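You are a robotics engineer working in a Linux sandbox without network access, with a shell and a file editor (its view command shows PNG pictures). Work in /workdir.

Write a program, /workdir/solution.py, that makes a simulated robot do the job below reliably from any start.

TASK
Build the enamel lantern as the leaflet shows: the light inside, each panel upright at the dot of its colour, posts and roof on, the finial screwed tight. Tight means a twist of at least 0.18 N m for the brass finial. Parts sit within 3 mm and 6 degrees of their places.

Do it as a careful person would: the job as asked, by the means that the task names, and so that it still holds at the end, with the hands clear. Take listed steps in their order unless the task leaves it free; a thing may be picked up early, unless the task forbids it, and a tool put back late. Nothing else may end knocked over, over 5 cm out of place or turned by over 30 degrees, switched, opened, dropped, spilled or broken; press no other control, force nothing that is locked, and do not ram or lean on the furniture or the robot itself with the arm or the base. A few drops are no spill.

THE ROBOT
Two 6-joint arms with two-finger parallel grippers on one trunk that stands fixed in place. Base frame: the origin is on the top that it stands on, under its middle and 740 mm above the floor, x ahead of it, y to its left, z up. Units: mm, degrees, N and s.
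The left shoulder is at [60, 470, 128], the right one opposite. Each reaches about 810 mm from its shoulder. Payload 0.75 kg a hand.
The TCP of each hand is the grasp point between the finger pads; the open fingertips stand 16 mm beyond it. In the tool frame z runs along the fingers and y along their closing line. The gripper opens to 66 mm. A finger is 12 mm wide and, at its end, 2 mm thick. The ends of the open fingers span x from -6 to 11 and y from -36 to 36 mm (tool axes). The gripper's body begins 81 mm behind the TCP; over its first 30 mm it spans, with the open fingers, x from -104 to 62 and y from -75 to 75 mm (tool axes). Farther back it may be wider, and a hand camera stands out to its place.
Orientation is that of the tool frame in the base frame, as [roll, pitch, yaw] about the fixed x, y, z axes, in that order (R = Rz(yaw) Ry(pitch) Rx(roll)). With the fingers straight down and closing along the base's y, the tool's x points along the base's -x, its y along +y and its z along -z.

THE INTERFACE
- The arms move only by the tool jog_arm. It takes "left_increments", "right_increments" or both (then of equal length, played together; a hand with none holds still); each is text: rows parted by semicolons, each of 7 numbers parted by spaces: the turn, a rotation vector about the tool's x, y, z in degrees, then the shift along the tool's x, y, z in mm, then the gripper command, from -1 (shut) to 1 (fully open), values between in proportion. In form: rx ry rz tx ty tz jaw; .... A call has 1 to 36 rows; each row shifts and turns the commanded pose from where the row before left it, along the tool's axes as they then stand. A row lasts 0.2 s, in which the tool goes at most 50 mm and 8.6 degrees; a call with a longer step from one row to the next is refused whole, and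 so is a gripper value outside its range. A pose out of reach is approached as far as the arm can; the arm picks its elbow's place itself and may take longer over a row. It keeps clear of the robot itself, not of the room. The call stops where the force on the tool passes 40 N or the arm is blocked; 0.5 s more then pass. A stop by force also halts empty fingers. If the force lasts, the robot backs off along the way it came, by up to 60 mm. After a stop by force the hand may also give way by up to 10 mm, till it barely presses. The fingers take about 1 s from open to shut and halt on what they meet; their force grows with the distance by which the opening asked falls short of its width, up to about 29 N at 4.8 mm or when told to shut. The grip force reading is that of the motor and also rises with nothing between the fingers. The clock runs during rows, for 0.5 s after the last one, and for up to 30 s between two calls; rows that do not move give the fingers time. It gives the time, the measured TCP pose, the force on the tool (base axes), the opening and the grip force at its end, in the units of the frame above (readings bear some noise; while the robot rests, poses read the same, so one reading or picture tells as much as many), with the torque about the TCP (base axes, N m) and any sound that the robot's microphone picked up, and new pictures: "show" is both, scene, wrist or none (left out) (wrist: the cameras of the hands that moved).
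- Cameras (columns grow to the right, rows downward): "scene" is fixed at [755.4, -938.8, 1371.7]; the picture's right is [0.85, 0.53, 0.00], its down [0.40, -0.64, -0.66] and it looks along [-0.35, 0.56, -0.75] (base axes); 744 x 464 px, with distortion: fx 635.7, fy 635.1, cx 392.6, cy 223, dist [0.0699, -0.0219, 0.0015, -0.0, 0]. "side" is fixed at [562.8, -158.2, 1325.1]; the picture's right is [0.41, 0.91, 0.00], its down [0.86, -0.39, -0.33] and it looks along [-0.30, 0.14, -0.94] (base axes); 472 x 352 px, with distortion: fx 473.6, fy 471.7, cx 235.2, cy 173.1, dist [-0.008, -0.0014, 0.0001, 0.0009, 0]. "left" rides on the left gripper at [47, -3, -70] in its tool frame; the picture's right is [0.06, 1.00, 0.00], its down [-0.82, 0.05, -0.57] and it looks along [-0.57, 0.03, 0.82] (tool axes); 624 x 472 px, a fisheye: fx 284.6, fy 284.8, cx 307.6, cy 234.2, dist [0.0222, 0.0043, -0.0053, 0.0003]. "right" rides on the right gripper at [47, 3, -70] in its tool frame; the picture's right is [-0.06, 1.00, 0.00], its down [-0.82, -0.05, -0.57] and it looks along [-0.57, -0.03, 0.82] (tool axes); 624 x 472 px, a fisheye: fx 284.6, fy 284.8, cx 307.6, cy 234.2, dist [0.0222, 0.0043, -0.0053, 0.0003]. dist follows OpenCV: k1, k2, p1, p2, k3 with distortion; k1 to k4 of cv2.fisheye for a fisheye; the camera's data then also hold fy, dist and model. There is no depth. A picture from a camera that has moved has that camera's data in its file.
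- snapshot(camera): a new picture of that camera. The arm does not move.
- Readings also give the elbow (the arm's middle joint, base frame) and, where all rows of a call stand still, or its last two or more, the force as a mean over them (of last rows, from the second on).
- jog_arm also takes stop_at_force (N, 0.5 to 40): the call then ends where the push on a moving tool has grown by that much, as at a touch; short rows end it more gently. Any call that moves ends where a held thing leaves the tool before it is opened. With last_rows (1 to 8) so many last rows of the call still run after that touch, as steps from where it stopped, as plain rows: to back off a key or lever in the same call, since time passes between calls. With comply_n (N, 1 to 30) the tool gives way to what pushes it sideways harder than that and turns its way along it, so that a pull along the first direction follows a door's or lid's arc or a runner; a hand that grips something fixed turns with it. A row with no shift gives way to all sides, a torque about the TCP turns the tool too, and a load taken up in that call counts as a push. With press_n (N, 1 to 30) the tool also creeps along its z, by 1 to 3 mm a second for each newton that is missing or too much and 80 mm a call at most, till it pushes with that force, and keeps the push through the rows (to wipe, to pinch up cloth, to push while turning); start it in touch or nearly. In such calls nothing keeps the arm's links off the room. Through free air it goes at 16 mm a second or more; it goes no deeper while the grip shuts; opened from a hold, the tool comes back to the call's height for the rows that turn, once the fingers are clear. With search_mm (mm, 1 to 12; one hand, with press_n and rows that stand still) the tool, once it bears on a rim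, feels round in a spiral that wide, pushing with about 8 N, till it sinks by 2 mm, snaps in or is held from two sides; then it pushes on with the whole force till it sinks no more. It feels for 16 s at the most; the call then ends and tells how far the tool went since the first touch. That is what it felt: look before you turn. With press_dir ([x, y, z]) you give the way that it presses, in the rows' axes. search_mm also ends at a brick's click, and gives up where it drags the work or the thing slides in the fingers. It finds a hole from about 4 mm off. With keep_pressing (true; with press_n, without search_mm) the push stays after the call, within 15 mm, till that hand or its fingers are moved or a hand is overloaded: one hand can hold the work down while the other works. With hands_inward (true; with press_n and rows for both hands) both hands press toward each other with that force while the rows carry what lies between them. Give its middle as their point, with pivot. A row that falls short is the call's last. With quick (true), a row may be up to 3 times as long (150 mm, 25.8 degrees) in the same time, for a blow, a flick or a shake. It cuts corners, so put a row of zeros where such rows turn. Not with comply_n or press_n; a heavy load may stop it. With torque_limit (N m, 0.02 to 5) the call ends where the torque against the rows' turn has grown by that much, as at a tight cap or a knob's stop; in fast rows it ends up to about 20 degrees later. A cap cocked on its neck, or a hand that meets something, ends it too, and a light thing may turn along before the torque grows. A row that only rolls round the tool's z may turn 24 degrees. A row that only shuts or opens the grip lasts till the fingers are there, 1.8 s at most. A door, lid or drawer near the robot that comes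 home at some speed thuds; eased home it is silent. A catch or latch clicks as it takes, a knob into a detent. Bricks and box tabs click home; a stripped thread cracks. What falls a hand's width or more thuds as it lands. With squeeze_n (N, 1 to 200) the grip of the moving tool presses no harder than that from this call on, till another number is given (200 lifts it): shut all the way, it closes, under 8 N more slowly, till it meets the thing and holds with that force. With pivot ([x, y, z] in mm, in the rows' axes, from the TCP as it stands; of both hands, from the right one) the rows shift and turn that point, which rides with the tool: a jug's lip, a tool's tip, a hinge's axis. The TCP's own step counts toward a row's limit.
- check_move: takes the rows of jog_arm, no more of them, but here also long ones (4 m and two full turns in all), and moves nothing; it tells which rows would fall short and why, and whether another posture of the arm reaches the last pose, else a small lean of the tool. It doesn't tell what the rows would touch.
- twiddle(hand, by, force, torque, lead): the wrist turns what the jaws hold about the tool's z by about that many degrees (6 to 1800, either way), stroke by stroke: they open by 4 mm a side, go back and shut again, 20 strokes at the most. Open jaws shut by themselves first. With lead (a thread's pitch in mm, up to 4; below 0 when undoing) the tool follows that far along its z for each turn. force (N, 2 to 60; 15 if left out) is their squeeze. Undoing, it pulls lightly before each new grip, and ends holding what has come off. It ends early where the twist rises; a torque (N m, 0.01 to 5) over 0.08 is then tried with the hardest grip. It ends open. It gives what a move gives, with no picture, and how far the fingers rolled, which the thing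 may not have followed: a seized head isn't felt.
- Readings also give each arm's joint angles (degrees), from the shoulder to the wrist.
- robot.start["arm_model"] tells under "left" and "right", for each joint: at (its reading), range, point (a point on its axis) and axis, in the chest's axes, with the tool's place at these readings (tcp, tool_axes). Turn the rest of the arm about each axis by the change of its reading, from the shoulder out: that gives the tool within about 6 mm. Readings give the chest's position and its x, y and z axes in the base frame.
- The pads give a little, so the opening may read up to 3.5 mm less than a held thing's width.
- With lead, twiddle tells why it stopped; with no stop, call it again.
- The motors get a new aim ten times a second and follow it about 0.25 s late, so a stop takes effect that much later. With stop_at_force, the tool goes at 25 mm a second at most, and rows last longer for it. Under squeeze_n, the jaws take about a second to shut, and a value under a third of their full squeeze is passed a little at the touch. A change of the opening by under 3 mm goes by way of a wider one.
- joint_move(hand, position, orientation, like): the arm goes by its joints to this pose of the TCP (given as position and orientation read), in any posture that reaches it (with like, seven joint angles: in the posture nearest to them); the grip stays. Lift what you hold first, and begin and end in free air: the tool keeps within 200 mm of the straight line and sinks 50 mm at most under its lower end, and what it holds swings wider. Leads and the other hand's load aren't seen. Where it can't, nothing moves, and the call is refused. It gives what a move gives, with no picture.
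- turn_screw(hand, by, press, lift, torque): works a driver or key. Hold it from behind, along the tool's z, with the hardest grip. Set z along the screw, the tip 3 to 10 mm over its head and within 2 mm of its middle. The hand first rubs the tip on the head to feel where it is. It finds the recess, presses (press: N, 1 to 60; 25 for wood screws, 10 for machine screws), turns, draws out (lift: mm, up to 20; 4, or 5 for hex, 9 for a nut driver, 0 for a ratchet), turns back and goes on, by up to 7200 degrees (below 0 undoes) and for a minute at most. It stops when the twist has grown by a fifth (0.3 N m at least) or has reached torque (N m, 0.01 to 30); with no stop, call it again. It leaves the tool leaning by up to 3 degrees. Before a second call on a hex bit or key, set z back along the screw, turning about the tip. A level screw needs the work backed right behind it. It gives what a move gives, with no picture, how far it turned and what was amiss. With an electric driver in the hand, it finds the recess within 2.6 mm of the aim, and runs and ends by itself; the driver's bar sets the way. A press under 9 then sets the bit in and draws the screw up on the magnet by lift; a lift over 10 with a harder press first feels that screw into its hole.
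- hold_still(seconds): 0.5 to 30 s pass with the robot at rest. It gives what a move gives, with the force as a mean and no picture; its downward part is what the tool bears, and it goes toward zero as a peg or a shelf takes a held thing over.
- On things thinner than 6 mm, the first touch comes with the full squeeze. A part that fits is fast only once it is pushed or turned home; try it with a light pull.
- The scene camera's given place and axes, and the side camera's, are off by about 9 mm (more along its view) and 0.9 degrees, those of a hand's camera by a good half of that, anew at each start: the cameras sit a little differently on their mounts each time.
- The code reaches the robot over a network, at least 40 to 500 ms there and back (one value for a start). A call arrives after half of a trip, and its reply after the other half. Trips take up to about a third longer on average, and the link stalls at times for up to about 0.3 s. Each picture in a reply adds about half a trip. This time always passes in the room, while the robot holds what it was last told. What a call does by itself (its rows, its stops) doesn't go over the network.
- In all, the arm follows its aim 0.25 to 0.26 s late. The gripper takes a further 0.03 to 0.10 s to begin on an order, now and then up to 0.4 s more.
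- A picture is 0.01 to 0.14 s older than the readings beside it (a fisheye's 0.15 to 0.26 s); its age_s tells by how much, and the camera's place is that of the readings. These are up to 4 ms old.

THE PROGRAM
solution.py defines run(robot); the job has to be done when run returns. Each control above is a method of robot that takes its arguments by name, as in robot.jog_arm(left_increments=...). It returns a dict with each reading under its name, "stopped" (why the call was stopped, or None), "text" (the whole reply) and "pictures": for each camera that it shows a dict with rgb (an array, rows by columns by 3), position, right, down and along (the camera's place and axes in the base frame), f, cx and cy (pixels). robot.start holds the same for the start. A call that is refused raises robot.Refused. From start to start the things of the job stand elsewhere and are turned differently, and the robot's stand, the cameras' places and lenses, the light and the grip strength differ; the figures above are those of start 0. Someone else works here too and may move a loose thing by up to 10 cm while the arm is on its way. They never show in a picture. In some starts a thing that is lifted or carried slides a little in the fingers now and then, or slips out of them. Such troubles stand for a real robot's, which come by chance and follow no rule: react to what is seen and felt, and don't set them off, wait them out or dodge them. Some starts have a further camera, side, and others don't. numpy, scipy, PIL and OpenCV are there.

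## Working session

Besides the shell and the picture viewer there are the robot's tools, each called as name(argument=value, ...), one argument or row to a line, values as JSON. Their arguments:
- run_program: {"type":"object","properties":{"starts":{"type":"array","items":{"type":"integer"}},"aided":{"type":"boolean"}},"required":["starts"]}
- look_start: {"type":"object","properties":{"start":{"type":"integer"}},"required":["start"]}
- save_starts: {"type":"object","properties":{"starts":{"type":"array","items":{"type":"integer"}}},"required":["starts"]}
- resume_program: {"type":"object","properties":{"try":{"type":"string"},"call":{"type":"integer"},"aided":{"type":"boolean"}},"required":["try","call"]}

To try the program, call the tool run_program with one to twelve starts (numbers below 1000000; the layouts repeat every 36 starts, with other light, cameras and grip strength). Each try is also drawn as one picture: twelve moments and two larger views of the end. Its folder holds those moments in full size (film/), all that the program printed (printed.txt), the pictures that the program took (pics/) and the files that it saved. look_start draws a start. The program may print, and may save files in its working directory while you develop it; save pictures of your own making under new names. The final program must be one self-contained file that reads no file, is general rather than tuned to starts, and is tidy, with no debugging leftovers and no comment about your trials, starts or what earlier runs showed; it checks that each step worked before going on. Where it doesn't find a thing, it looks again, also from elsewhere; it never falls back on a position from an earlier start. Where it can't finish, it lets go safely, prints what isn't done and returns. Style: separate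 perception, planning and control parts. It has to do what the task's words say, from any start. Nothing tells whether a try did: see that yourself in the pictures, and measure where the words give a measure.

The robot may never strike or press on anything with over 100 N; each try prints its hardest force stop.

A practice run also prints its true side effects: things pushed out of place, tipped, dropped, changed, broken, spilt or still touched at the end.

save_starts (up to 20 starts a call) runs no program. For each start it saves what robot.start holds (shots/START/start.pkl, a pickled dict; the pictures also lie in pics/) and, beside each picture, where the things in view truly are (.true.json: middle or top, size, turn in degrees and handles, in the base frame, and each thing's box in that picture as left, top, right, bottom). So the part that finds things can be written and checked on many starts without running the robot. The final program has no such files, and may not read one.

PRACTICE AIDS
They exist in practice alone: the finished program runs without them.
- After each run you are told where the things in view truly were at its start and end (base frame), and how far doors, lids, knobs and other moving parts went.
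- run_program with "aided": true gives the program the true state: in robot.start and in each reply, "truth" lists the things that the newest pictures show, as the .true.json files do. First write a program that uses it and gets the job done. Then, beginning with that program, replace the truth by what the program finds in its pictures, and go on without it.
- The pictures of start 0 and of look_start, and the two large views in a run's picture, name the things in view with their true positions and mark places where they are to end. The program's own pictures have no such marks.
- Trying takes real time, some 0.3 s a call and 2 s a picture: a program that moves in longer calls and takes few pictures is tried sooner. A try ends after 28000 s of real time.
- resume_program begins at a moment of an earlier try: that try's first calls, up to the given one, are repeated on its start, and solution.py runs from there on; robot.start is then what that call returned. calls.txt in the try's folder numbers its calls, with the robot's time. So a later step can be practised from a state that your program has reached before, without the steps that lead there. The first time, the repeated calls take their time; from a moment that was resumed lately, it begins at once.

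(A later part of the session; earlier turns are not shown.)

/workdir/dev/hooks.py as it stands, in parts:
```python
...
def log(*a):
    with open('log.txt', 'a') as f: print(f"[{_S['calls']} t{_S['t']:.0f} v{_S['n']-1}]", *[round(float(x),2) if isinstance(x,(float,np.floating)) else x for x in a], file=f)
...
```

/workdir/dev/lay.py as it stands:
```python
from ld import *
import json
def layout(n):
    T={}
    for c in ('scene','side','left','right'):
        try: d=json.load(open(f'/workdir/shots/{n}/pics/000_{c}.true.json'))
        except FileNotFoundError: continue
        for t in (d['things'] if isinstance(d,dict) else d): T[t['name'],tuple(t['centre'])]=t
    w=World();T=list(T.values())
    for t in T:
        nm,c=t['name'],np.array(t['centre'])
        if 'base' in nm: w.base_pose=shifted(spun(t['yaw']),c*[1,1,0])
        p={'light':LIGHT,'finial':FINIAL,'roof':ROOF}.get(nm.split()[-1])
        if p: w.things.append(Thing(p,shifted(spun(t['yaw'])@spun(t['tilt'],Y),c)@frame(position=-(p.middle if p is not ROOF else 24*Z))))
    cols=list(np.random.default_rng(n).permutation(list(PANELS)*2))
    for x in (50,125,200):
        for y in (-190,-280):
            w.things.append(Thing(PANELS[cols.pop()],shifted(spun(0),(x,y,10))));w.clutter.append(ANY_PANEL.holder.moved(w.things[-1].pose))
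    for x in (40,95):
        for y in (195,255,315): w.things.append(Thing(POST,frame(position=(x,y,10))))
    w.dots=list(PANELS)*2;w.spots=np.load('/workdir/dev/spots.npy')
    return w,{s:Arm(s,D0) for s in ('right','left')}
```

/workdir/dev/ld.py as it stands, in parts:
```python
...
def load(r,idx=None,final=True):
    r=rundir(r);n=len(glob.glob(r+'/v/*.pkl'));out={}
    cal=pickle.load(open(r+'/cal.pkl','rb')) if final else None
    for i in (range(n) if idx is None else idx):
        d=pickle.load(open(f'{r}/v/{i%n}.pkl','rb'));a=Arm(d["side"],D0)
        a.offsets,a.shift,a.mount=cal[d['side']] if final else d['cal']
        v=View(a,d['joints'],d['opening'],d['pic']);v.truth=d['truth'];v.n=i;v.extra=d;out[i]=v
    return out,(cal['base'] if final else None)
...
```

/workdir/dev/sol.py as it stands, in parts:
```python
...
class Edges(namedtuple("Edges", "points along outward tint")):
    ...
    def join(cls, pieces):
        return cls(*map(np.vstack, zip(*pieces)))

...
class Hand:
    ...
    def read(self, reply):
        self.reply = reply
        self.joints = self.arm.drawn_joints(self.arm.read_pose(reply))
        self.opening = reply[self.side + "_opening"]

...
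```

```bash
cd /workdir; cat dev/hooks.py dev/sm.py dev/w.sh dev/t52.py build.py
```

```text
# ---------------- development hooks
import pickle as _pk, time as _tm, traceback as _tb, sys as _sys, os as _os
cv2.setNumThreads(1)
np.set_printoptions(precision=2, suppress=True, linewidth=220)
_S = dict(n=0, calls=0, t=0, truth=None, t0=_tm.time(), job=None)
def log(*a):
    with open('log.txt', 'a') as f: print(f"[{_S['calls']} t{_S['t']:.0f} v{_S['n']-1}]", *[round(float(x),2) if isinstance(x,(float,np.floating)) else x for x in a], file=f)
def note(kind, view, *sp):
    _pk.dump([(s.name, p) for s, p in zip(sp[::2], sp[1::2])], open(f'v/{view.n}.note', 'wb'))
def _leans(T):
    T = T['things'] if isinstance(T, dict) else T
    b = [t for t in T if 'base' in t['name']]
    if b: _S['b'] = np.array(b[0]['centre'])
    if 'b' not in _S: return
    L = _S.setdefault('L', {}); ch = False
    for t in T:
        d = np.array(t['centre']) - _S['b']
        if 'panel' in t['name'] and norm(d[:2]) < 70 and t['centre'][2] < 76.5:
            k = int(bearing(d) % 360 // 10 * 10); k = min(list(L) + [k], key=lambda j: abs(wrapped(j - k)) - 25 * (j in L)); x = round(norm(d[:2]) - 57.15)
            if abs(L.get(k, 99) - x) > 1: L[k] = x; ch = True
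    if ch: log('LEANS', L)
_play = Hand.play
def _p(self, path, heed=1.0, **k):
    a, sl = self.aim, self.slack
    r = _play(self, path, heed, **k)
    with open('moves.txt', 'a') as f: print(_S['calls'], self.arm.sign, heed, len(path), self.opening, *np.r_[a, path[-1], self.joints, sl, self.slack].round(3), file=f)
    return r
Hand.play = _p
class _Spy:
    def __init__(s, r): s._r = r; s.start = r.start; s.Refused = r.Refused
    def __getstate__(s): return {}
    def __getattr__(s, k):
        if k.startswith('_'): raise AttributeError(k)
        f = getattr(s._r, k)
        def g(**kw):
            t0 = _tm.time(); r = f(**kw); _S['calls'] += 1; _S['t'] = r.get('t', _S['t'])
            if r.get('truth'): _S['truth'] = r['truth']; _leans(r['truth'])
            with open('replies.txt', 'a') as o: print(_S['calls'], k, round(_tm.time() - t0, 1), {a: b for a, b in kw.items() if 'incr' not in a}, r['text'].replace('\n', ' | '), file=o)
            if r.get('stopped'): log('STOPPED', r['stopped'])
            return r
        return g
_view = Hand.view
def _v(self):
    v = _view(self); v.n = _S['n']; _S['n'] += 1
    _os.makedirs('v', exist_ok=True)
    a = self.arm
    _pk.dump(dict(side=self.side, joints=self.joints, opening=self.opening, pic=self.reply['pictures'][self.side], truth=self.reply.get('truth'),
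                  cal=(a.offsets, a.shift, a.mount), t=_S['t']), open(f'v/{v.n}.pkl', 'wb'))
    return v
Hand.view = _v
_cal = Surveyor.calibrate
def _c(s):
    _cal(s)
    _pk.dump({k: (h.arm.offsets, h.arm.shift, h.arm.mount) for k, h in s.hands.items()} | {'base': s.world.base_pose}, open('cal.pkl', 'wb'))
Surveyor.calibrate = _c
_PARTS = {p.name: p for p in (LIGHT, FINIAL, POST, ROOF, *PANELS.values())}
def mark(job):
    w = job.world
    st = dict(hands={k: (h.arm.offsets, h.arm.shift, h.arm.mount, h.aim, h.slack, h.asked_opening) for k, h in job.hands.items()},
              base=w.base_pose, dots=w.dots, clutter=[tuple(s) for s in w.clutter],
              things=[dict(vars(t), part=t.part.name) for t in w.things], calls=_S['calls'],
              busy=job.surveyor.hand.side, spots=w.spots, loads={k: (w.things.index(f.thing), f.held) for k, f in job.hands.items() if f.thing},
              job=(job.twist, job.checked, job.mishaps, job.fitter.spin), steps=[(p.name, s) for p, s in job.steps])
    _os.makedirs('m', exist_ok=True); _pk.dump(st, open(f"m/{_S['calls']}.pkl", 'wb')); log('MARK')
def restore(job, st):
    w = job.world
    for k, h in job.hands.items(): h.arm.offsets, h.arm.shift, h.arm.mount, h.aim, h.slack, h.asked_opening = st['hands'][k]
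    w.base_pose, w.dots, w.clutter = st['base'], st['dots'], [Solid(*s) for s in st['clutter']]
    w.things = [Thing(**{k: v for k, v in dict(t, part=_PARTS[(t.get('colour', '') + ' ' + t['part']).strip()]).items() if k != 'colour'}) for t in st['things']]
    for k, (i, held) in st['loads'].items(): job.hands[k].thing, job.hands[k].held = w.things[i], held
    _S['calls'] = st['calls']; job.surveyor.hand = job.hands[st.get('busy') or 'right']; w.spots = st.get('spots', np.load('/workdir/dev/spots.npy'))
    _pk.dump({k: (h.arm.offsets, h.arm.shift, h.arm.mount) for k, h in job.hands.items()} | {'base': w.base_pose}, open('cal.pkl', 'wb'))
    job.steps = [(_PARTS[n], s) for n, s in st['steps']] if 'steps' in st else leaflet_steps(w, job.arms)
    if 'job' in st: job.twist, job.checked, job.mishaps, job.fitter.spin = st['job']
RESUME = None
def resumed(job): job.build(); log('twist', job.twist); job.clear_away()
_run = run
def run(robot):
    try:
        if RESUME:
            r, c = RESUME.split(':')
            robot = _Spy(robot); s0 = _pk.load(open('/workdir/shots/0/start.pkl', 'rb'))
            real = robot.start; robot.start = s0
            job = Job(robot); robot.start = real
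            for h in job.hands.values(): h.read(real)
            restore(job, _pk.load(open(f'/workdir/runs/{r}/m/{c}.pkl', 'rb')))
            resumed(job)
        else: _run(_Spy(robot))
    except Trouble as e: log('TROUBLE', e)
    except Exception: log('EXC', _tb.format_exc()[-700:])
    log('END real', round(_tm.time() - _S['t0']), 'cpu', round(_tm.process_time()))
import sys,re,glob
def nums(s): return [float(x) for x in re.findall(r'-?\d+\.?\d*',s)]
for r in sys.argv[1:]:
  for d in sorted(glob.glob('/workdir/runs/'+r)):
    print('==',d.split('/')[-1]);cur='';shares=[]
    def flush():
        global cur,shares
        if cur: print(cur+(f' b{min(s for s,_ in shares):.2f}/{min(u for _,u in shares):.0f}' if shares else ''))
        cur='';shares=[]
    for l in open(d+'/log.txt'):
        m=re.match(r'\[(\d+) t(\d+) v(-?\d+)\] +(\S+) ?(.*)',l)
        if not m: continue
        c,t,v,k,rest=m.groups()
        if k=='MARK': flush()
        elif k=='pick': cur+=f'{c} v{v} {rest.split()[0][:4]} '+'/'.join(f'{x:.2f}'[1:] if 0<=x<1 else f'{x:.1f}' for x in nums(rest)[:2])
        elif k=='insert': cur+=' '+[w for w in rest.split() if w in('left','right')][0][0].upper()+f'{nums(rest)[-1]:.0f}'
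        elif k=='seen': n=nums(rest);cur+=f' ({n[0]:.1f},{n[1]:.1f})'
        elif k=='tried': cur+=f' T{nums(rest)[2]:.0f}'
        elif k=='home': cur+=f' H{nums(rest)[2]:.1f}'
        elif k=='RELEASED': cur+=' R'+'/'.join(f'{x:.2f}' for x in nums(rest)[:2])
        elif k=='wider': cur+=' w'
        elif k in('base','roof'): shares.append(nums(rest)[:2])
        elif k=='leans': cur+=f' [{c} v{v} leans '+' '.join(f'{float(b):.0f}' for a,b,s in re.findall(r'\((\d+), (-?[\d.]+), (-?[\d.]+)\)',rest))+']'
        elif k=='MISHAP': cur+=f' !!{c} v{v} {rest}';flush()
        elif k in('STOPPED','EXC','staging','END','twist'): cur+=f' <{k} {rest[:40].strip()}>'
    flush()
#!/bin/bash
# w.sh run from to [exclude-regex]
awk -v a=$2 -v b=$3 'match($0,/^\[[0-9]+/){n=substr($0,2,RLENGTH-1)+0} n>=a&&n<=b' /workdir/runs/$1/log.txt | grep -vE "${4:-^$}" | sed -E 's/ t[0-9]+ / /; s/array//g; s/  +/ /g; s/\[ /[/g; s/; the commanded.*//' | cut -c1-${5:-150}
from lay import *
import sys
cv2.setNumThreads(1)
def park(a): return a.joints(frame(tool_rotation(60*a.sign),(300,-430*a.sign,260)))
for n in map(int,sys.argv[1:]):
    w,A=layout(n);out=[];t0=time.time();at={s:park(a) for s,a in A.items()}
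    w.clutter+=[POST.holder.moved(t.pose) for t in w.loose(POST)]
    def go(s,r,q,tag):
        if q is None or not r.any_route(at[s],q): out.append(f'NOROUTE-{tag}')
        if q is not None: at[s]=q
    def views(tag,s,*a,**k):
        r=Router(A[s],w.obstacles(),66);V=viewpoints(r,at[s],*a,**k)
        if len(V)<a[2]: out.append(f'FEW-{tag}-{s}')
        for q in V: go(s,r,q,tag)
        return V
    try:
      for part,seat in leaflet_steps(w,A):
        way=way_in(part,w.base_pose@seat)
        if part is ROOF or part is POST and not w.fitted(Post):
            for s in A: views('audit',s,carry(w.base_pose,85*Z),250,3,leans=(-35,-20),rolls=(-10,0,10))
            for p in w.fitted(Panel):
                plan_approach(list(A.values()),w,p,way_down(p.pose),Panel.STRADDLES,42)
        if part in (LIGHT,FINIAL):
            t=w.loose(part)[0];views('insp','right',t.middle,185,3,leans=(-25,0,20),rolls=(-25,0,25))
        if part is FINIAL:
            for s in A: views('sides',s,carry(w.base_pose,85*Z),250,3,leans=(-35,-20),rolls=(-10,0,10))
        for k in range(3):
            p=plan_fetch(A.values(),w,w.loose(part),way);a=A[p.side];t=p.thing
            out.append(part.name[:2]+p.side[0].upper()+str(round(angle_between(p.hold[:3,2],-Z)))+('' if p.way is way else '*'))
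            go(p.side,Router(a,w.obstacles(),part.opening),a.joints(way_down(t.pose@p.hold)[0]),'pick')
            t.pose=p.way[-1]@p.spin;at[p.side]=a.joints(shifted(t.pose@p.hold,part.run_up*Z),-3)
            if at[p.side] is None: out.append('NORISE');at[p.side]=a.joints(t.pose@p.hold)
            if p.way is way: w.set_seat(t,w.base_pose@seat@p.spin);break
      out.append(str(wrist_range(a,t.pose@p.hold)))
      for s in A: go(s,Router(A[s],w.obstacles(),46),park(A[s]),'park')
    except Trouble as e: out.append(f'TROUBLE {e}')
    print(n,round(time.time()-t0),' '.join(out),flush=True)
import glob,sys,re
src=''.join(open(f).read() for f in sorted(glob.glob('/workdir/src/*.py'))).rstrip()+'\n'
clean=''.join(l for l in src.splitlines(True) if not re.match(r'\s*(log|note|mark)\(',l))
open('/workdir/dev/sol.py','w').write(clean)
compile(clean,'sol.py','exec')
if len(sys.argv)>1:
    if sys.argv[1]=='final': src=clean
    else:
        src+='\n\n'+open('/workdir/dev/hooks.py').read()
        for a in sys.argv[1:]:
            if '=' in a: src+='\n'+a+'\n'
            elif a!='dev': src+='\n\n'+open(f'/workdir/dev/{a}.py').read()
    open('/workdir/solution.py','w').write(src)
    compile(src,'solution.py','exec')
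print(clean.count('\n'),'lines')
```

```bash
cd /workdir/dev; grep -n "MISHAP\|insert finial\|insert roof" ../runs/036_start114/log.txt | cut -c1-160 | head -30; grep -n "MISHAP\|insert finial\|insert roof" ../runs/036_start112/log.txt | cut -c1-160 | head -30;  grep -n "MISHAP\|insert finial\|insert roof" ../runs/036_start119/log.txt | cut -c1-160 | head -30; grep -n "MISHAP\|insert finial\|insert roof" ../runs/036_start121/log.txt | cut -c1-160 | head -30; cat tr.py nv.py
```

```text
359:[259 t971 v148]  insert roof left [ 66.61  15.39  81.17   7.75  71.9  142.07] 15.7
377:[278 t1052 v163] MISHAP the finial is not where it was
394:[304 t1150 v176]  insert finial right [ 70.35  33.84  44.83   2.24 102.63   3.5 ] 0.53
502:[363 t1358 v207] MISHAP the finial does not go in
505:[366 t1366 v209]  insert finial right [ 70.33  35.07  42.64   2.34 104.82   3.34] 1.81
410:[247 t1085 v161]  insert roof left [ 62.2   22.64  69.84   6.04  74.8  150.02] 15.64
428:[258 t1141 v168] MISHAP the roof does not go all the way in
450:[288 t1242 v181]  insert roof left [ 62.47  23.09  68.83   5.54  75.68 150.91] 15.26
470:[310 t1342 v197]  insert finial right [  66.46   33.81   45.27   -2.27   99.62 -103.12] 0.3
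378:[244 t960 v152]  insert roof left [72.91 22.29 69.61 -2.97 72.68  7.25] 14.82
391:[251 t996 v157] MISHAP the roof does not go all the way in
406:[270 t1059 v166]  insert roof left [ 66.75  24.82  66.29  11.64  79.34 124.58] 15.41
426:[292 t1149 v182]  insert finial right [69.69 24.17 60.8   2.06 94.   -3.06] 0.12
415:[275 t1068 v165]  insert roof left [ 60.11  22.86  68.6   19.17  83.59 126.38] 15.06
435:[295 t1181 v181] MISHAP the finial is not where it was
445:[309 t1239 v191]  insert finial right [68.39 30.12 51.47  0.31 98.09  5.33] 0.33
import pickle,sys,numpy as np
r=sys.argv[1]
for i in sys.argv[3:]:
    d=pickle.load(open(f'/workdir/runs/{r}/v/{i}.pkl','rb'));T=d['truth'];T=T['things'] if isinstance(T,dict) else T
    print(i,'; '.join(f"{t['name'].split()[0]} {t['centre']} y{t['yaw']:.0f} t{t['tilt']}" for t in T if any(k in t['name'] for k in sys.argv[2].split(','))).replace('.0',''))
from ld import *
import sys,os
SH={p.name:p for p in(BASE,LIGHT,FINIAL,POST,ANY_PANEL,ROOF,*PANELS.values())}
def notes(r,i):
    f=rundir(r)+f'/v/{i}.note';return [(SH[n],p) for n,p in pickle.load(open(f,'rb'))] if os.path.exists(f) else []
def one(r,i,mode='',size=440):
    v=load(r,[i],final=False)[0][i];N=notes(r,i)
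    pts=[(E(s,p,v),(0,255,255) if s is BASE else (255,0,255)) for s,p in N] if 'n' not in mode else []
    if 'f' in mode or not N: return draw(v,pts,s=size/472,r=12)
    s,p=N[0];u=v.project(carry(p,s.solids[0].moved(np.eye(4)).outline()));lo,hi=u.min(0),u.max(0);h=max((hi-lo).max()*.58,45)
    if 'b' in mode: lo=hi=v.project(p[:3,3]);h=45
    c=(lo+hi)/2;return draw(v,pts,(c[0]-h,c[1]-h,2*h,2*h),size/(2*h),r=16)
if __name__=='__main__':
    r=sys.argv[1];ims=[];size=440;cols=4
    for a in sys.argv[2:]:
        if a.startswith('s='): size=int(a[2:]);continue
        if a.startswith('c='): cols=int(a[2:]);continue
        if '_' in a: r=a;continue
        ims.append(one(r,int(a.rstrip('fnb')),a.lstrip('0123456789'),size))
    show(ims,min(cols,len(ims)))
```

```bash
cd /workdir/dev; ./w.sh 036_start114 270 330 'base|roof ' 140 | head -90
```

```text
[273 v159] roofed [-0.34 -0.39 0.17 -0.05 -0.19 -0.61] 6 [0.09 -0. 118.61 -0.16 -0.41 1.28] -1.39
[273 v159] MARK
[276 v162] tumble 0.98 181.53
[276 v162] inspect finial True [328.19 -127.35 19.47] [0. -0. 1.]
[278 v163] pick finial 0.0 -0.01 [0.04 0.03 0. -0.03 -0.18 -0.07]
[278 v163] MISHAP the finial is not where it was
[278 v163] MARK
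[281 v165] find lantern [-0.29 0.18 1.38 -0.06 -0.88 -1.58]
[284 v168] tumble 0.92 175.03
[284 v168] inspect finial True [328.9 -70.19 19.69] [-0. 0. 1.]
[287 v171] tumble 0.97 179.1
[287 v171] inspect finial True [328.8 -70.08 19.33] [-0. 0. 1.]
[289 v172] pick finial 0.8 0.97 [0.02 0.06 -0.02 -0.02 -0.15 0.79]
[290 v172] at grasp [0.08 0.18 -0.12 0.41 -0.44 -2.17]
[291 v172] at grasp [-0.22 -0.11 -0.15 0.08 0.44 -0.13]
[293 v173] held 26.2 0.64 0.79 [-0.65 0.43 21.75] [-0.03 0.01 -0.15]
[293 v173] staging right [270. -180. 0.] 25.0
[295 v174] held 26.2 0.69 0.83 [-0.69 0.44 21.66] [-0.01 -0.06 0.07]
[297 v174] set down 10.0 [270.87 -180.24 10.37]
[301 v175] pick finial 0.62 0.78 [-0.12 -1.23 -0.03 1. -0.15 0.56]
[302 v175] at grasp [0.18 0.09 -0.25 0.28 0.2 -1.18]
[304 v176] held 26.3 0.45 0.72 [2.11 0.52 20.7 ] [0.02 0.44 0.37]
[304 v176] insert finial right [70.35 33.84 44.83 2.24 102.63 3.5 ] 0.53
[305 v177] held 26.3 0.34 0.53 [1.99 0.46 20.63] [0.08 0.55 0.07]
[305 v177] seen [2.37 -0.78 17.25]
[306 v178] held 26.3 0.37 0.52 [2.18 0.49 20.43] [-0.01 0.02 0.21]
[306 v178] seen [0.62 1.13 9.68]
[307 v179] held 26.3 0.38 0.52 [2.19 0.56 20.25] [-0.06 0.32 0.18]
[307 v179] seen [1.08 0.7 10.13]
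[308 v180] held 26.3 0.37 0.49 [2.18 0.56 20.18] [0.01 -0.21 0.06]
[308 v180] seen [0.61 -0.95 8.85]
[309 v180] tried [0.09 0. 2.03] [6.1, 13.3, 6.3]
[311 v181] held 26.2 0.38 0.49 [2.08 0.51 20.47] [-0.06 0.1 -0.29]
[311 v181] seen [0.93 -1.14 9.46]
[312 v182] held 26.2 0.38 0.55 [2.14 0.55 20.31] [-0.02 -0.08 0.17]
[312 v182] seen [-0.62 -0.65 6.54]
[313 v182] tried [0.28 -0.29 1.93] [5.1, 13.1, 5.7]
[315 v183] held 26.2 0.37 0.49 [2.07 0.51 20.46] [-0.07 0.02 -0.15]
[315 v183] seen [1.11 0.15 7.34]
[316 v184] held 26.2 0.37 0.45 [1.99 0.5 20.63] [-0.07 0.22 -0.17]
[316 v184] seen [1.54 1.44 10.08]
[317 v184] tried [1.99 1.96 6.88] [4.2, 11.3, 9.8]
[319 v185] held 26.2 0.37 0.55 [2.08 0.56 20.35] [-0.03 -0.11 0.28]
[319 v185] seen [-0.81 0.34 9.03]
[320 v186] held 26.2 0.38 0.6 [2.06 0.58 20.38] [-0.04 -0.07 -0.02]
[320 v186] seen [-1.93 -2.16 9.26]
[321 v186] tried [0.1 0.14 1.81] [6.3, 14.9, 6.5]
[323 v187] held 26.2 0.35 0.51 [1.79 0.6 20.55] [0. 0.41 -0.18]
[323 v187] seen [-0.21 2.12 9.99]
[324 v187] tried [-0.41 1.93 6.8 ] [4.1, 9.7, 9.6]
[326 v188] held 26.2 0.37 0.58 [1.95 0.62 20.31] [-0.01 -0.28 0.24]
[326 v188] seen [1.21 -2.84 8.88]
[327 v189] held 26.2 0.37 0.59 [1.9 0.62 20.41] [-0.01 -0.21 -0.1 ]
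[327 v189] seen [-0.59 -1.07 6.69]
[328 v190] held 26.2 0.37 0.49 [1.92 0.58 20.72] [-0.03 0.04 -0.3 ]
[328 v190] seen [1.88 -0.52 8.98]
[329 v191] held 26.2 0.35 0.53 [1.87 0.59 20.51] [0.03 -0.11 0.21]
[329 v191] seen [0.43 -1.51 7.68]
[330 v191] tried [0.02 -0.02 1.96] [4.7, 13.4, 6.9]
```

```bash
cd /workdir/dev; cat > t90.py <<'E'
import glob,re,pickle,os
def nums(s): return [float(x) for x in re.findall(r'-?\d+\.?\d*',s)]
import sys
for d in sorted(sum((glob.glob('/workdir/runs/'+g) for g in sys.argv[1:]),[])):
    L=open(d+'/log.txt').read().splitlines();on=False;out=[];tz=None
    for l in L:
        m=re.match(r'\[(\d+) t(\d+) v(-?\d+)\] +(\S+) ?(.*)',l)
        if not m: continue
        c,t,v,k,rest=m.groups()
        if k=='roofed':
            n=nums(rest);T=pickle.load(open(d+f'/v/{v}.pkl','rb'))['truth']
            z=None
            if T:
                T=T['things'] if isinstance(T,dict) else T
                z=[t['centre'][2] for t in T if 'roof' in t['name']]
            out.append(f'roofed dz={n[-2]:.1f} true={z}')
        if k=='insert': on='finial' in rest
        if on and k=='tried': n=nums(rest);out.append(f'T({n[0]:.1f},{n[1]:.1f},{n[2]:.1f})')
    print(d.split('/')[-1],' '.join(out[:9]))
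E
python3 t90.py '031*' '036*'
```

```text
031_start64 T(-0.8,-1.4,1.0)
031_start68 T(0.3,1.2,1.6)
031_start71 T(0.8,0.6,5.7) T(0.9,0.8,5.6) T(1.6,1.9,5.9) T(-0.4,-1.3,0.8)
031_start73 T(-0.1,-1.0,6.1) T(0.6,-0.4,6.2) T(-0.4,2.4,1.4)
031_start74 T(-1.6,1.8,1.6) T(-1.2,1.6,1.3)
031_start75 T(-0.5,-0.4,1.6)
031_start77 T(-1.1,-0.7,0.8)
031_start82 
031_start88 T(0.4,1.1,0.7)
031_start91 T(-1.1,0.1,1.4)
031_start93 T(-0.8,-0.5,0.9)
031_start94 T(0.3,0.2,1.1)
036_start108 roofed dz=1.1 true=[152.0] T(-1.6,0.6,1.2) roofed dz=-0.1 true=[151.0]
036_start112 roofed dz=1.1 true=[152.0] T(0.3,-0.7,1.9) T(0.5,-1.1,2.3) T(1.8,2.0,5.9) T(0.2,-0.8,1.2) roofed dz=-1.9 true=[151.0]
036_start114 roofed dz=1.3 true=[152.0] T(0.1,0.0,2.0) T(0.3,-0.3,1.9) T(2.0,2.0,6.9) T(0.1,0.1,1.8) T(-0.4,1.9,6.8) T(0.0,-0.0,2.0) T(-2.9,0.4,6.6) T(2.1,0.5,6.8)
036_start115 
036_start116 roofed dz=0.9 true=[152.0] T(0.1,-0.2,1.4) roofed dz=-0.1 true=[151.0]
036_start117 
036_start119 roofed dz=0.9 true=[152.0] T(0.5,-0.1,1.2) roofed dz=0.3 true=[151.0]
036_start120 
036_start121 roofed dz=1.3 true=[152.0] T(-0.3,-0.9,1.8) T(-0.3,-1.1,1.6) roofed dz=0.2 true=[151.0]
036_start122 roofed dz=1.3 true=[152.0] T(-0.4,-0.4,1.9) T(-0.7,-0.2,1.9) T(1.3,1.4,6.5) T(-0.7,-0.1,1.8) roofed dz=-0.1 true=[151.0]
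036_start123 roofed dz=1.5 true=[152.0] T(0.2,-0.7,1.8) roofed dz=0.1 true=[151.0]
036_start125 roofed dz=1.2 true=[152.0] T(-0.4,-0.2,1.3) roofed dz=0.1 true=[151.0]
```

```bash
cd /workdir/dev; ./w.sh 036_start112 244 300 'find|leans' 150 | grep -v "  held\| held" | head -60; echo; ./w.sh 036_start119 244 252 'find|leans' 150 | head -40
```

```text
[244 v160] pick roof 1.58 0.93 [-0.08 0.06 0.18 1.18 0.55 0.05]
[245 v160] at grasp [0.15 0.4 0.14 -0.63 -0.43 0.8 ]
[247 v161] insert roof left [62.2 22.64 69.84 6.04 74.8 150.02] 15.64
[248 v162] seen [-1.6 -0.62 74.78]
[249 v163] seen [1.63 -0.12 57.93]
[250 v164] seen [-0.84 0.18 55.9 ]
[251 v164] tried [-1.21 1.37 50.26] [2.8, -3.8, -2.0]
[253 v165] seen [-2.38 -1.16 56.42]
[254 v166] seen [1.93 -0.16 55.98]
[255 v167] seen [1.01 -0.52 57.37]
[256 v167] tried [0.57 -0.09 45.8 ] [7.0, -12.5, 1.7]
[257 v168] seen [0.44 0.19 5.8 ]
[257 v168] home [0.44 0.19 5.8 ] [2.5, -5.9, 0.2] 0.45
[258 v168] MISHAP the roof does not go all the way in
[258 v168] MARK
[262 v169] set down 10.0 [266.16 279.72 16.6 ]
[263 v169] set down 0 [265.86 280.04 10.77]
[270 v174] base 0.65 74.03 156 [-0.16 -0.88 -0.06 1.75 0.34 -3.31]
[270 v174] base 0.71 100.12 178 [0.47 0.51 1. 0.01 -0.47 2.89]
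[270 v174] base 0.57 77.66 188 [-0.71 0.08 -0.38 0.08 -0.82 1.03]
 [1.1 1.45 2.05 1.55 1.95 2.4 ]]
[272 v175] base 0.78 104.15 158 [0.38 0.42 -0.2 -1.09 1.59 -1.56]
[274 v175] LEANS {30: 0, 90: 1, 330: 1, 150: 0, 270: 0, 210: -1}
[281 v178] base 0.78 141.94 235 [0.32 0.08 0.06 -0.89 0.64 1.04]
[281 v178] base 0.71 97.88 181 [-0.76 -0.3 -0.11 0.99 -2.13 -0.28]
[281 v178] base 0.63 84.74 203 [0.06 -0.11 0.37 0.56 0.28 0.78]
 [2.05 1.45 2.35 1.6 1.7 2.35]]
[283 v179] base 0.71 102.45 157 [0.3 0.35 -0.18 -1.45 0.66 -1.2 ]
[285 v180] pick roof 1.59 0.94 [-0.1 -0.09 -0.01 -0.04 -0.19 0.88]
[286 v180] at grasp [0.1 -0.24 -0.11 0.28 0.95 -0.93]
[288 v181] insert roof left [62.47 23.09 68.83 5.54 75.68 150.91] 15.26
[289 v182] seen [1.88 -1.75 72.54]
[290 v183] seen [-1.38 -0.52 56. ]
[291 v184] seen [-0.08 -0.16 57.61]
[292 v184] tried [-0.55 1.15 43.74] [5.4, -12.0, 1.1]
[293 v185] seen [0.47 0.85 2.06]
[293 v185] home [0.47 0.85 2.06] [5.3, -10.6, 1.8] 0.19
[295 v186] RELEASED 1.35 0.94 [-0.02 -0.28 0.07 -0.49 -0.8 1.96]
[295 v186] MARK

[244 v152] held 32.0 1.48 0.96 [14.75 -0.04 51.62] [-0.19 0.19 -0.13]
[244 v152] insert roof left [72.91 22.29 69.61 -2.97 72.68 7.25] 14.82
[245 v153] held 32.0 1.23 1.0 [14.85 0.08 51.68] [-0.13 0.11 -0.08]
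[245 v153] seen [2.69 -2.83 72.38]
[246 v154] held 32.0 1.2 0.99 [14.88 0.07 51.68] [0.01 0.01 -0.01]
[246 v154] seen [-1.46 -0.18 60.26]
[247 v155] held 32.0 1.22 0.96 [14.89 0.1 51.68] [0.01 0.02 -0.01]
[247 v155] seen [0.42 -1.13 56.77]
[248 v156] held 32.0 1.23 0.98 [14.9 0.06 51.67] [-0.01 0. 0.01]
[248 v156] seen [1.16 -0.53 57.06]
[249 v156] tried [0.66 0.04 48.06] [3.2, -9.0, 3.1]
[250 v157] held 32.0 1.36 0.99 [16.74 -0.11 50.97] [2.67 -0.15 0.21]
[250 v157] seen [-0.04 0.55 13.67]
[250 v157] home [-0.04 0.55 13.67] [0.5, -3.1, 10.1] 0.5
[251 v157] MISHAP the roof does not go all the way in
[251 v157] MARK
```

```bash
cd /workdir/dev; python3 tr.py 036_start112 roof,base 160 164 167 168 169 186; python3 tr.py 036_start112 post,panel 159 168 174; echo; python3 tr.py 036_start119 roof,base 151 156 157 158; python3 tr.py 036_start119 post,panel 148 149 150 157 159 160 161; ./w.sh 036_start119 225 272 'held|seen' 170 | grep -E "leans|LEANS|MISH|RELE|home|\[ ?[0-9. ]+\]\]"
```

```text
160 lantern [278, -8, 94] y65 t0; green [261, 280, 34] y-5 t0
164 lantern [278, -8, 94] y65 t0; green [278, -8, 205] y126 t0
167 lantern [278, -8, 94] y65 t0; green [280, -8, 207] y126 t0
168 lantern [278, -8, 94] y65 t0; green [279, -8, 155] y126 t1
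169 lantern [278, -8, 94] y65 t0; green [257, 275, 68] y-4 t0
186 lantern [278, -8, 94] y65 t0; green [279, -8, 152] y126 t0
159 blue [273, 49, 75] y-175 t0; teal [227, 16, 75] y-114 t0; yellow [230, -43, 75] y-55 t2; blue [284, -66, 75] y6 t0; teal [331, -33, 75] y65 t0; yellow [325, 25, 75] y-54 t0; red [344, -2, 83] y-13 t0; red [251, -69, 83] y20 t0; red [213, -15, 83] y-176 t0; red [316, -62, 83] y172 t0; red [306, 51, 83] y-100 t0; red [240, 45, 83] y141 t0
168 blue [273, 49, 75] y-175 t0; teal [227, 16, 75] y-114 t0; yellow [230, -43, 75] y-55 t2; blue [284, -66, 75] y6 t0; teal [331, -33, 75] y65 t0; yellow [325, 25, 75] y-54 t0; red [344, -2, 83] y-13 t0; red [251, -69, 83] y20 t0; red [213, -15, 83] y-176 t0; red [316, -62, 83] y172 t0; red [306, 51, 83] y-100 t0; red [240, 45, 83] y141 t0
174 blue [273, 49, 75] y-175 t0; teal [227, 16, 75] y-114 t0; yellow [230, -43, 75] y-55 t3; blue [284, -66, 75] y6 t0; teal [331, -33, 75] y65 t0; yellow [325, 25, 75] y-54 t0; red [344, -2, 83] y-13 t0; red [251, -69, 83] y20 t0; red [213, -15, 83] y-176 t0; red [316, -62, 83] y172 t0; red [306, 51, 83] y-100 t0; red [240, 45, 83] y141 t0

151 lantern [223, -21, 94] y89 t0; green [238, 259, 34] y162 t0
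156 lantern [223, -21, 94] y89 t0; green [225, -22, 206] y149 t0
157 lantern [223, -21, 94] y89 t0; green [223, -22, 163] y149 t1
158 lantern [223, -21, 94] y89 t0; green [237, 255, 70] y161 t1
148 blue [195, 29, 75] y-151 t0; teal [165, -19, 75] y-91 t0; yellow [192, -70, 75] y-31 t0; blue [251, -71, 75] y29 t0; teal [279, -23, 75] y89 t0; yellow [253, 27, 75] y149 t0; red [279, -55, 83] y-17 t0; red [165, -53, 83] y-152 t0; red [166, 13, 83] y179 t0; red [221, -87, 83] y-121 t0; red [281, 11, 83] y-107 t0; red [224, 45, 83] y-63 t0
149 blue [195, 29, 75] y-151 t0; teal [165, -19, 75] y-91 t0; yellow [192, -70, 75] y-31 t0; blue [251, -71, 75] y29 t0; teal [279, -23, 75] y89 t0; yellow [253, 27, 75] y149 t0; red [279, -55, 83] y-17 t0; red [165, -53, 83] y-152 t0; red [166, 13, 83] y179 t0; red [221, -87, 83] y-121 t0; red [281, 11, 83] y-107 t0; red [224, 45, 83] y-63 t0
150 blue [195, 29, 75] y-151 t0; teal [165, -19, 75] y-91 t0; yellow [192, -70, 75] y-31 t0; blue [251, -71, 75] y29 t0; teal [279, -23, 75] y89 t0; yellow [253, 27, 75] y149 t0; red [279, -55, 83] y-17 t0; red [165, -53, 83] y-152 t0; red [166, 13, 83] y179 t0; red [221, -87, 83] y-121 t0; red [281, 11, 83] y-107 t0; red [224, 45, 83] y-63 t0
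157 blue [195, 29, 75] y-151 t0; teal [165, -19, 75] y-91 t0; yellow [192, -70, 75] y-31 t0; blue [251, -71, 75] y29 t0; teal [279, -23, 75] y89 t0; yellow [253, 27, 75] y149 t0; red [280, -55, 83] y-17 t0; red [165, -53, 83] y-152 t0; red [166, 13, 83] y179 t0; red [221, -87, 83] y-121 t0; red [281, 10, 83] y-107 t0; red [224, 45, 83] y-63 t0
159 blue [195, 29, 75] y-151 t0; teal [165, -19, 75] y-91 t0; yellow [192, -70, 75] y-31 t0; blue [251, -71, 75] y29 t0; teal [279, -23, 75] y89 t0; yellow [253, 27, 75] y149 t0; red [280, -55, 83] y-17 t0; red [165, -53, 83] y-152 t0; red [166, 13, 83] y179 t0; red [221, -87, 83] y-121 t0; red [281, 10, 83] y-107 t0; red [224, 45, 83] y-63 t0
160 blue [195, 29, 75] y-151 t0; teal [165, -19, 75] y-91 t0; yellow [192, -70, 75] y-31 t0; blue [251, -71, 75] y29 t0; teal [279, -23, 75] y89 t0; yellow [253, 27, 75] y149 t0; red [280, -55, 83] y-17 t0; red [165, -53, 83] y-152 t0; red [166, 13, 83] y179 t0; red [221, -87, 83] y-121 t0; red [281, 10, 83] y-107 t0; red [224, 45, 83] y-63 t0
161 blue [195, 29, 75] y-151 t0; teal [165, -19, 75] y-91 t0; yellow [192, -70, 75] y-31 t0; blue [251, -71, 75] y29 t0; teal [279, -23, 75] y89 t0; yellow [253, 27, 75] y149 t0; red [280, -55, 83] y-17 t0; red [165, -53, 83] y-152 t0; red [166, 13, 83] y179 t0; red [221, -87, 83] y-121 t0; red [281, 10, 83] y-107 t0; red [224, 45, 83] y-63 t0
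[226 v145] leans [(238, 0.5, 1.4), (58, -0.25, 2.5), (118, -2.5, 2.2), (298, 0.25, 1.9), (358, 0.0, 1.9), (178, -0.0, 1.8)] reds [[1.4 1.8 1.71 0.51 0.99 0.4 ]
 [1.5 2.15 1.8 0.8 1.65 0.7 ]]
[230 v146] LEANS {50: -1, 110: 0, 350: -1, 170: 1, 290: 0, 230: 1}
[231 v146] LEANS {50: -1, 110: -2, 350: -1, 170: 1, 290: 0, 230: 1}
[232 v146] LEANS {50: -1, 110: 0, 350: -1, 170: 1, 290: 0, 230: 1}
[237 v149] leans [(238, 0.5, 1.6), (58, -0.5, 2.6), (118, -0.25, 2.0), (298, 0.25, 1.9), (358, -0.25, 2.4), (178, -0.0, 2.0)] reds [[1.66 1.63 1.74 0.6 1.09 0.57]
 [1.75 2.1 1.8 1. 1.8 0.9 ]]
[250 v157] home [-0.04 0.55 13.67] [0.5, -3.1, 10.1] 0.5
[251 v157] MISHAP the roof does not go all the way in
[263 v163] leans [(238, 0.75, 1.8), (58, 0.0, 3.0), (118, 0.0, 1.7), (298, 1.0, 1.8), (358, 0.25, 2.1), (178, -0.75, 1.5)] reds [[1.35 1.62 1.73 0.53 0.82 0.7 ]
 [1.45 1.85 2.1 0.85 1.25 1.1 ]]
```

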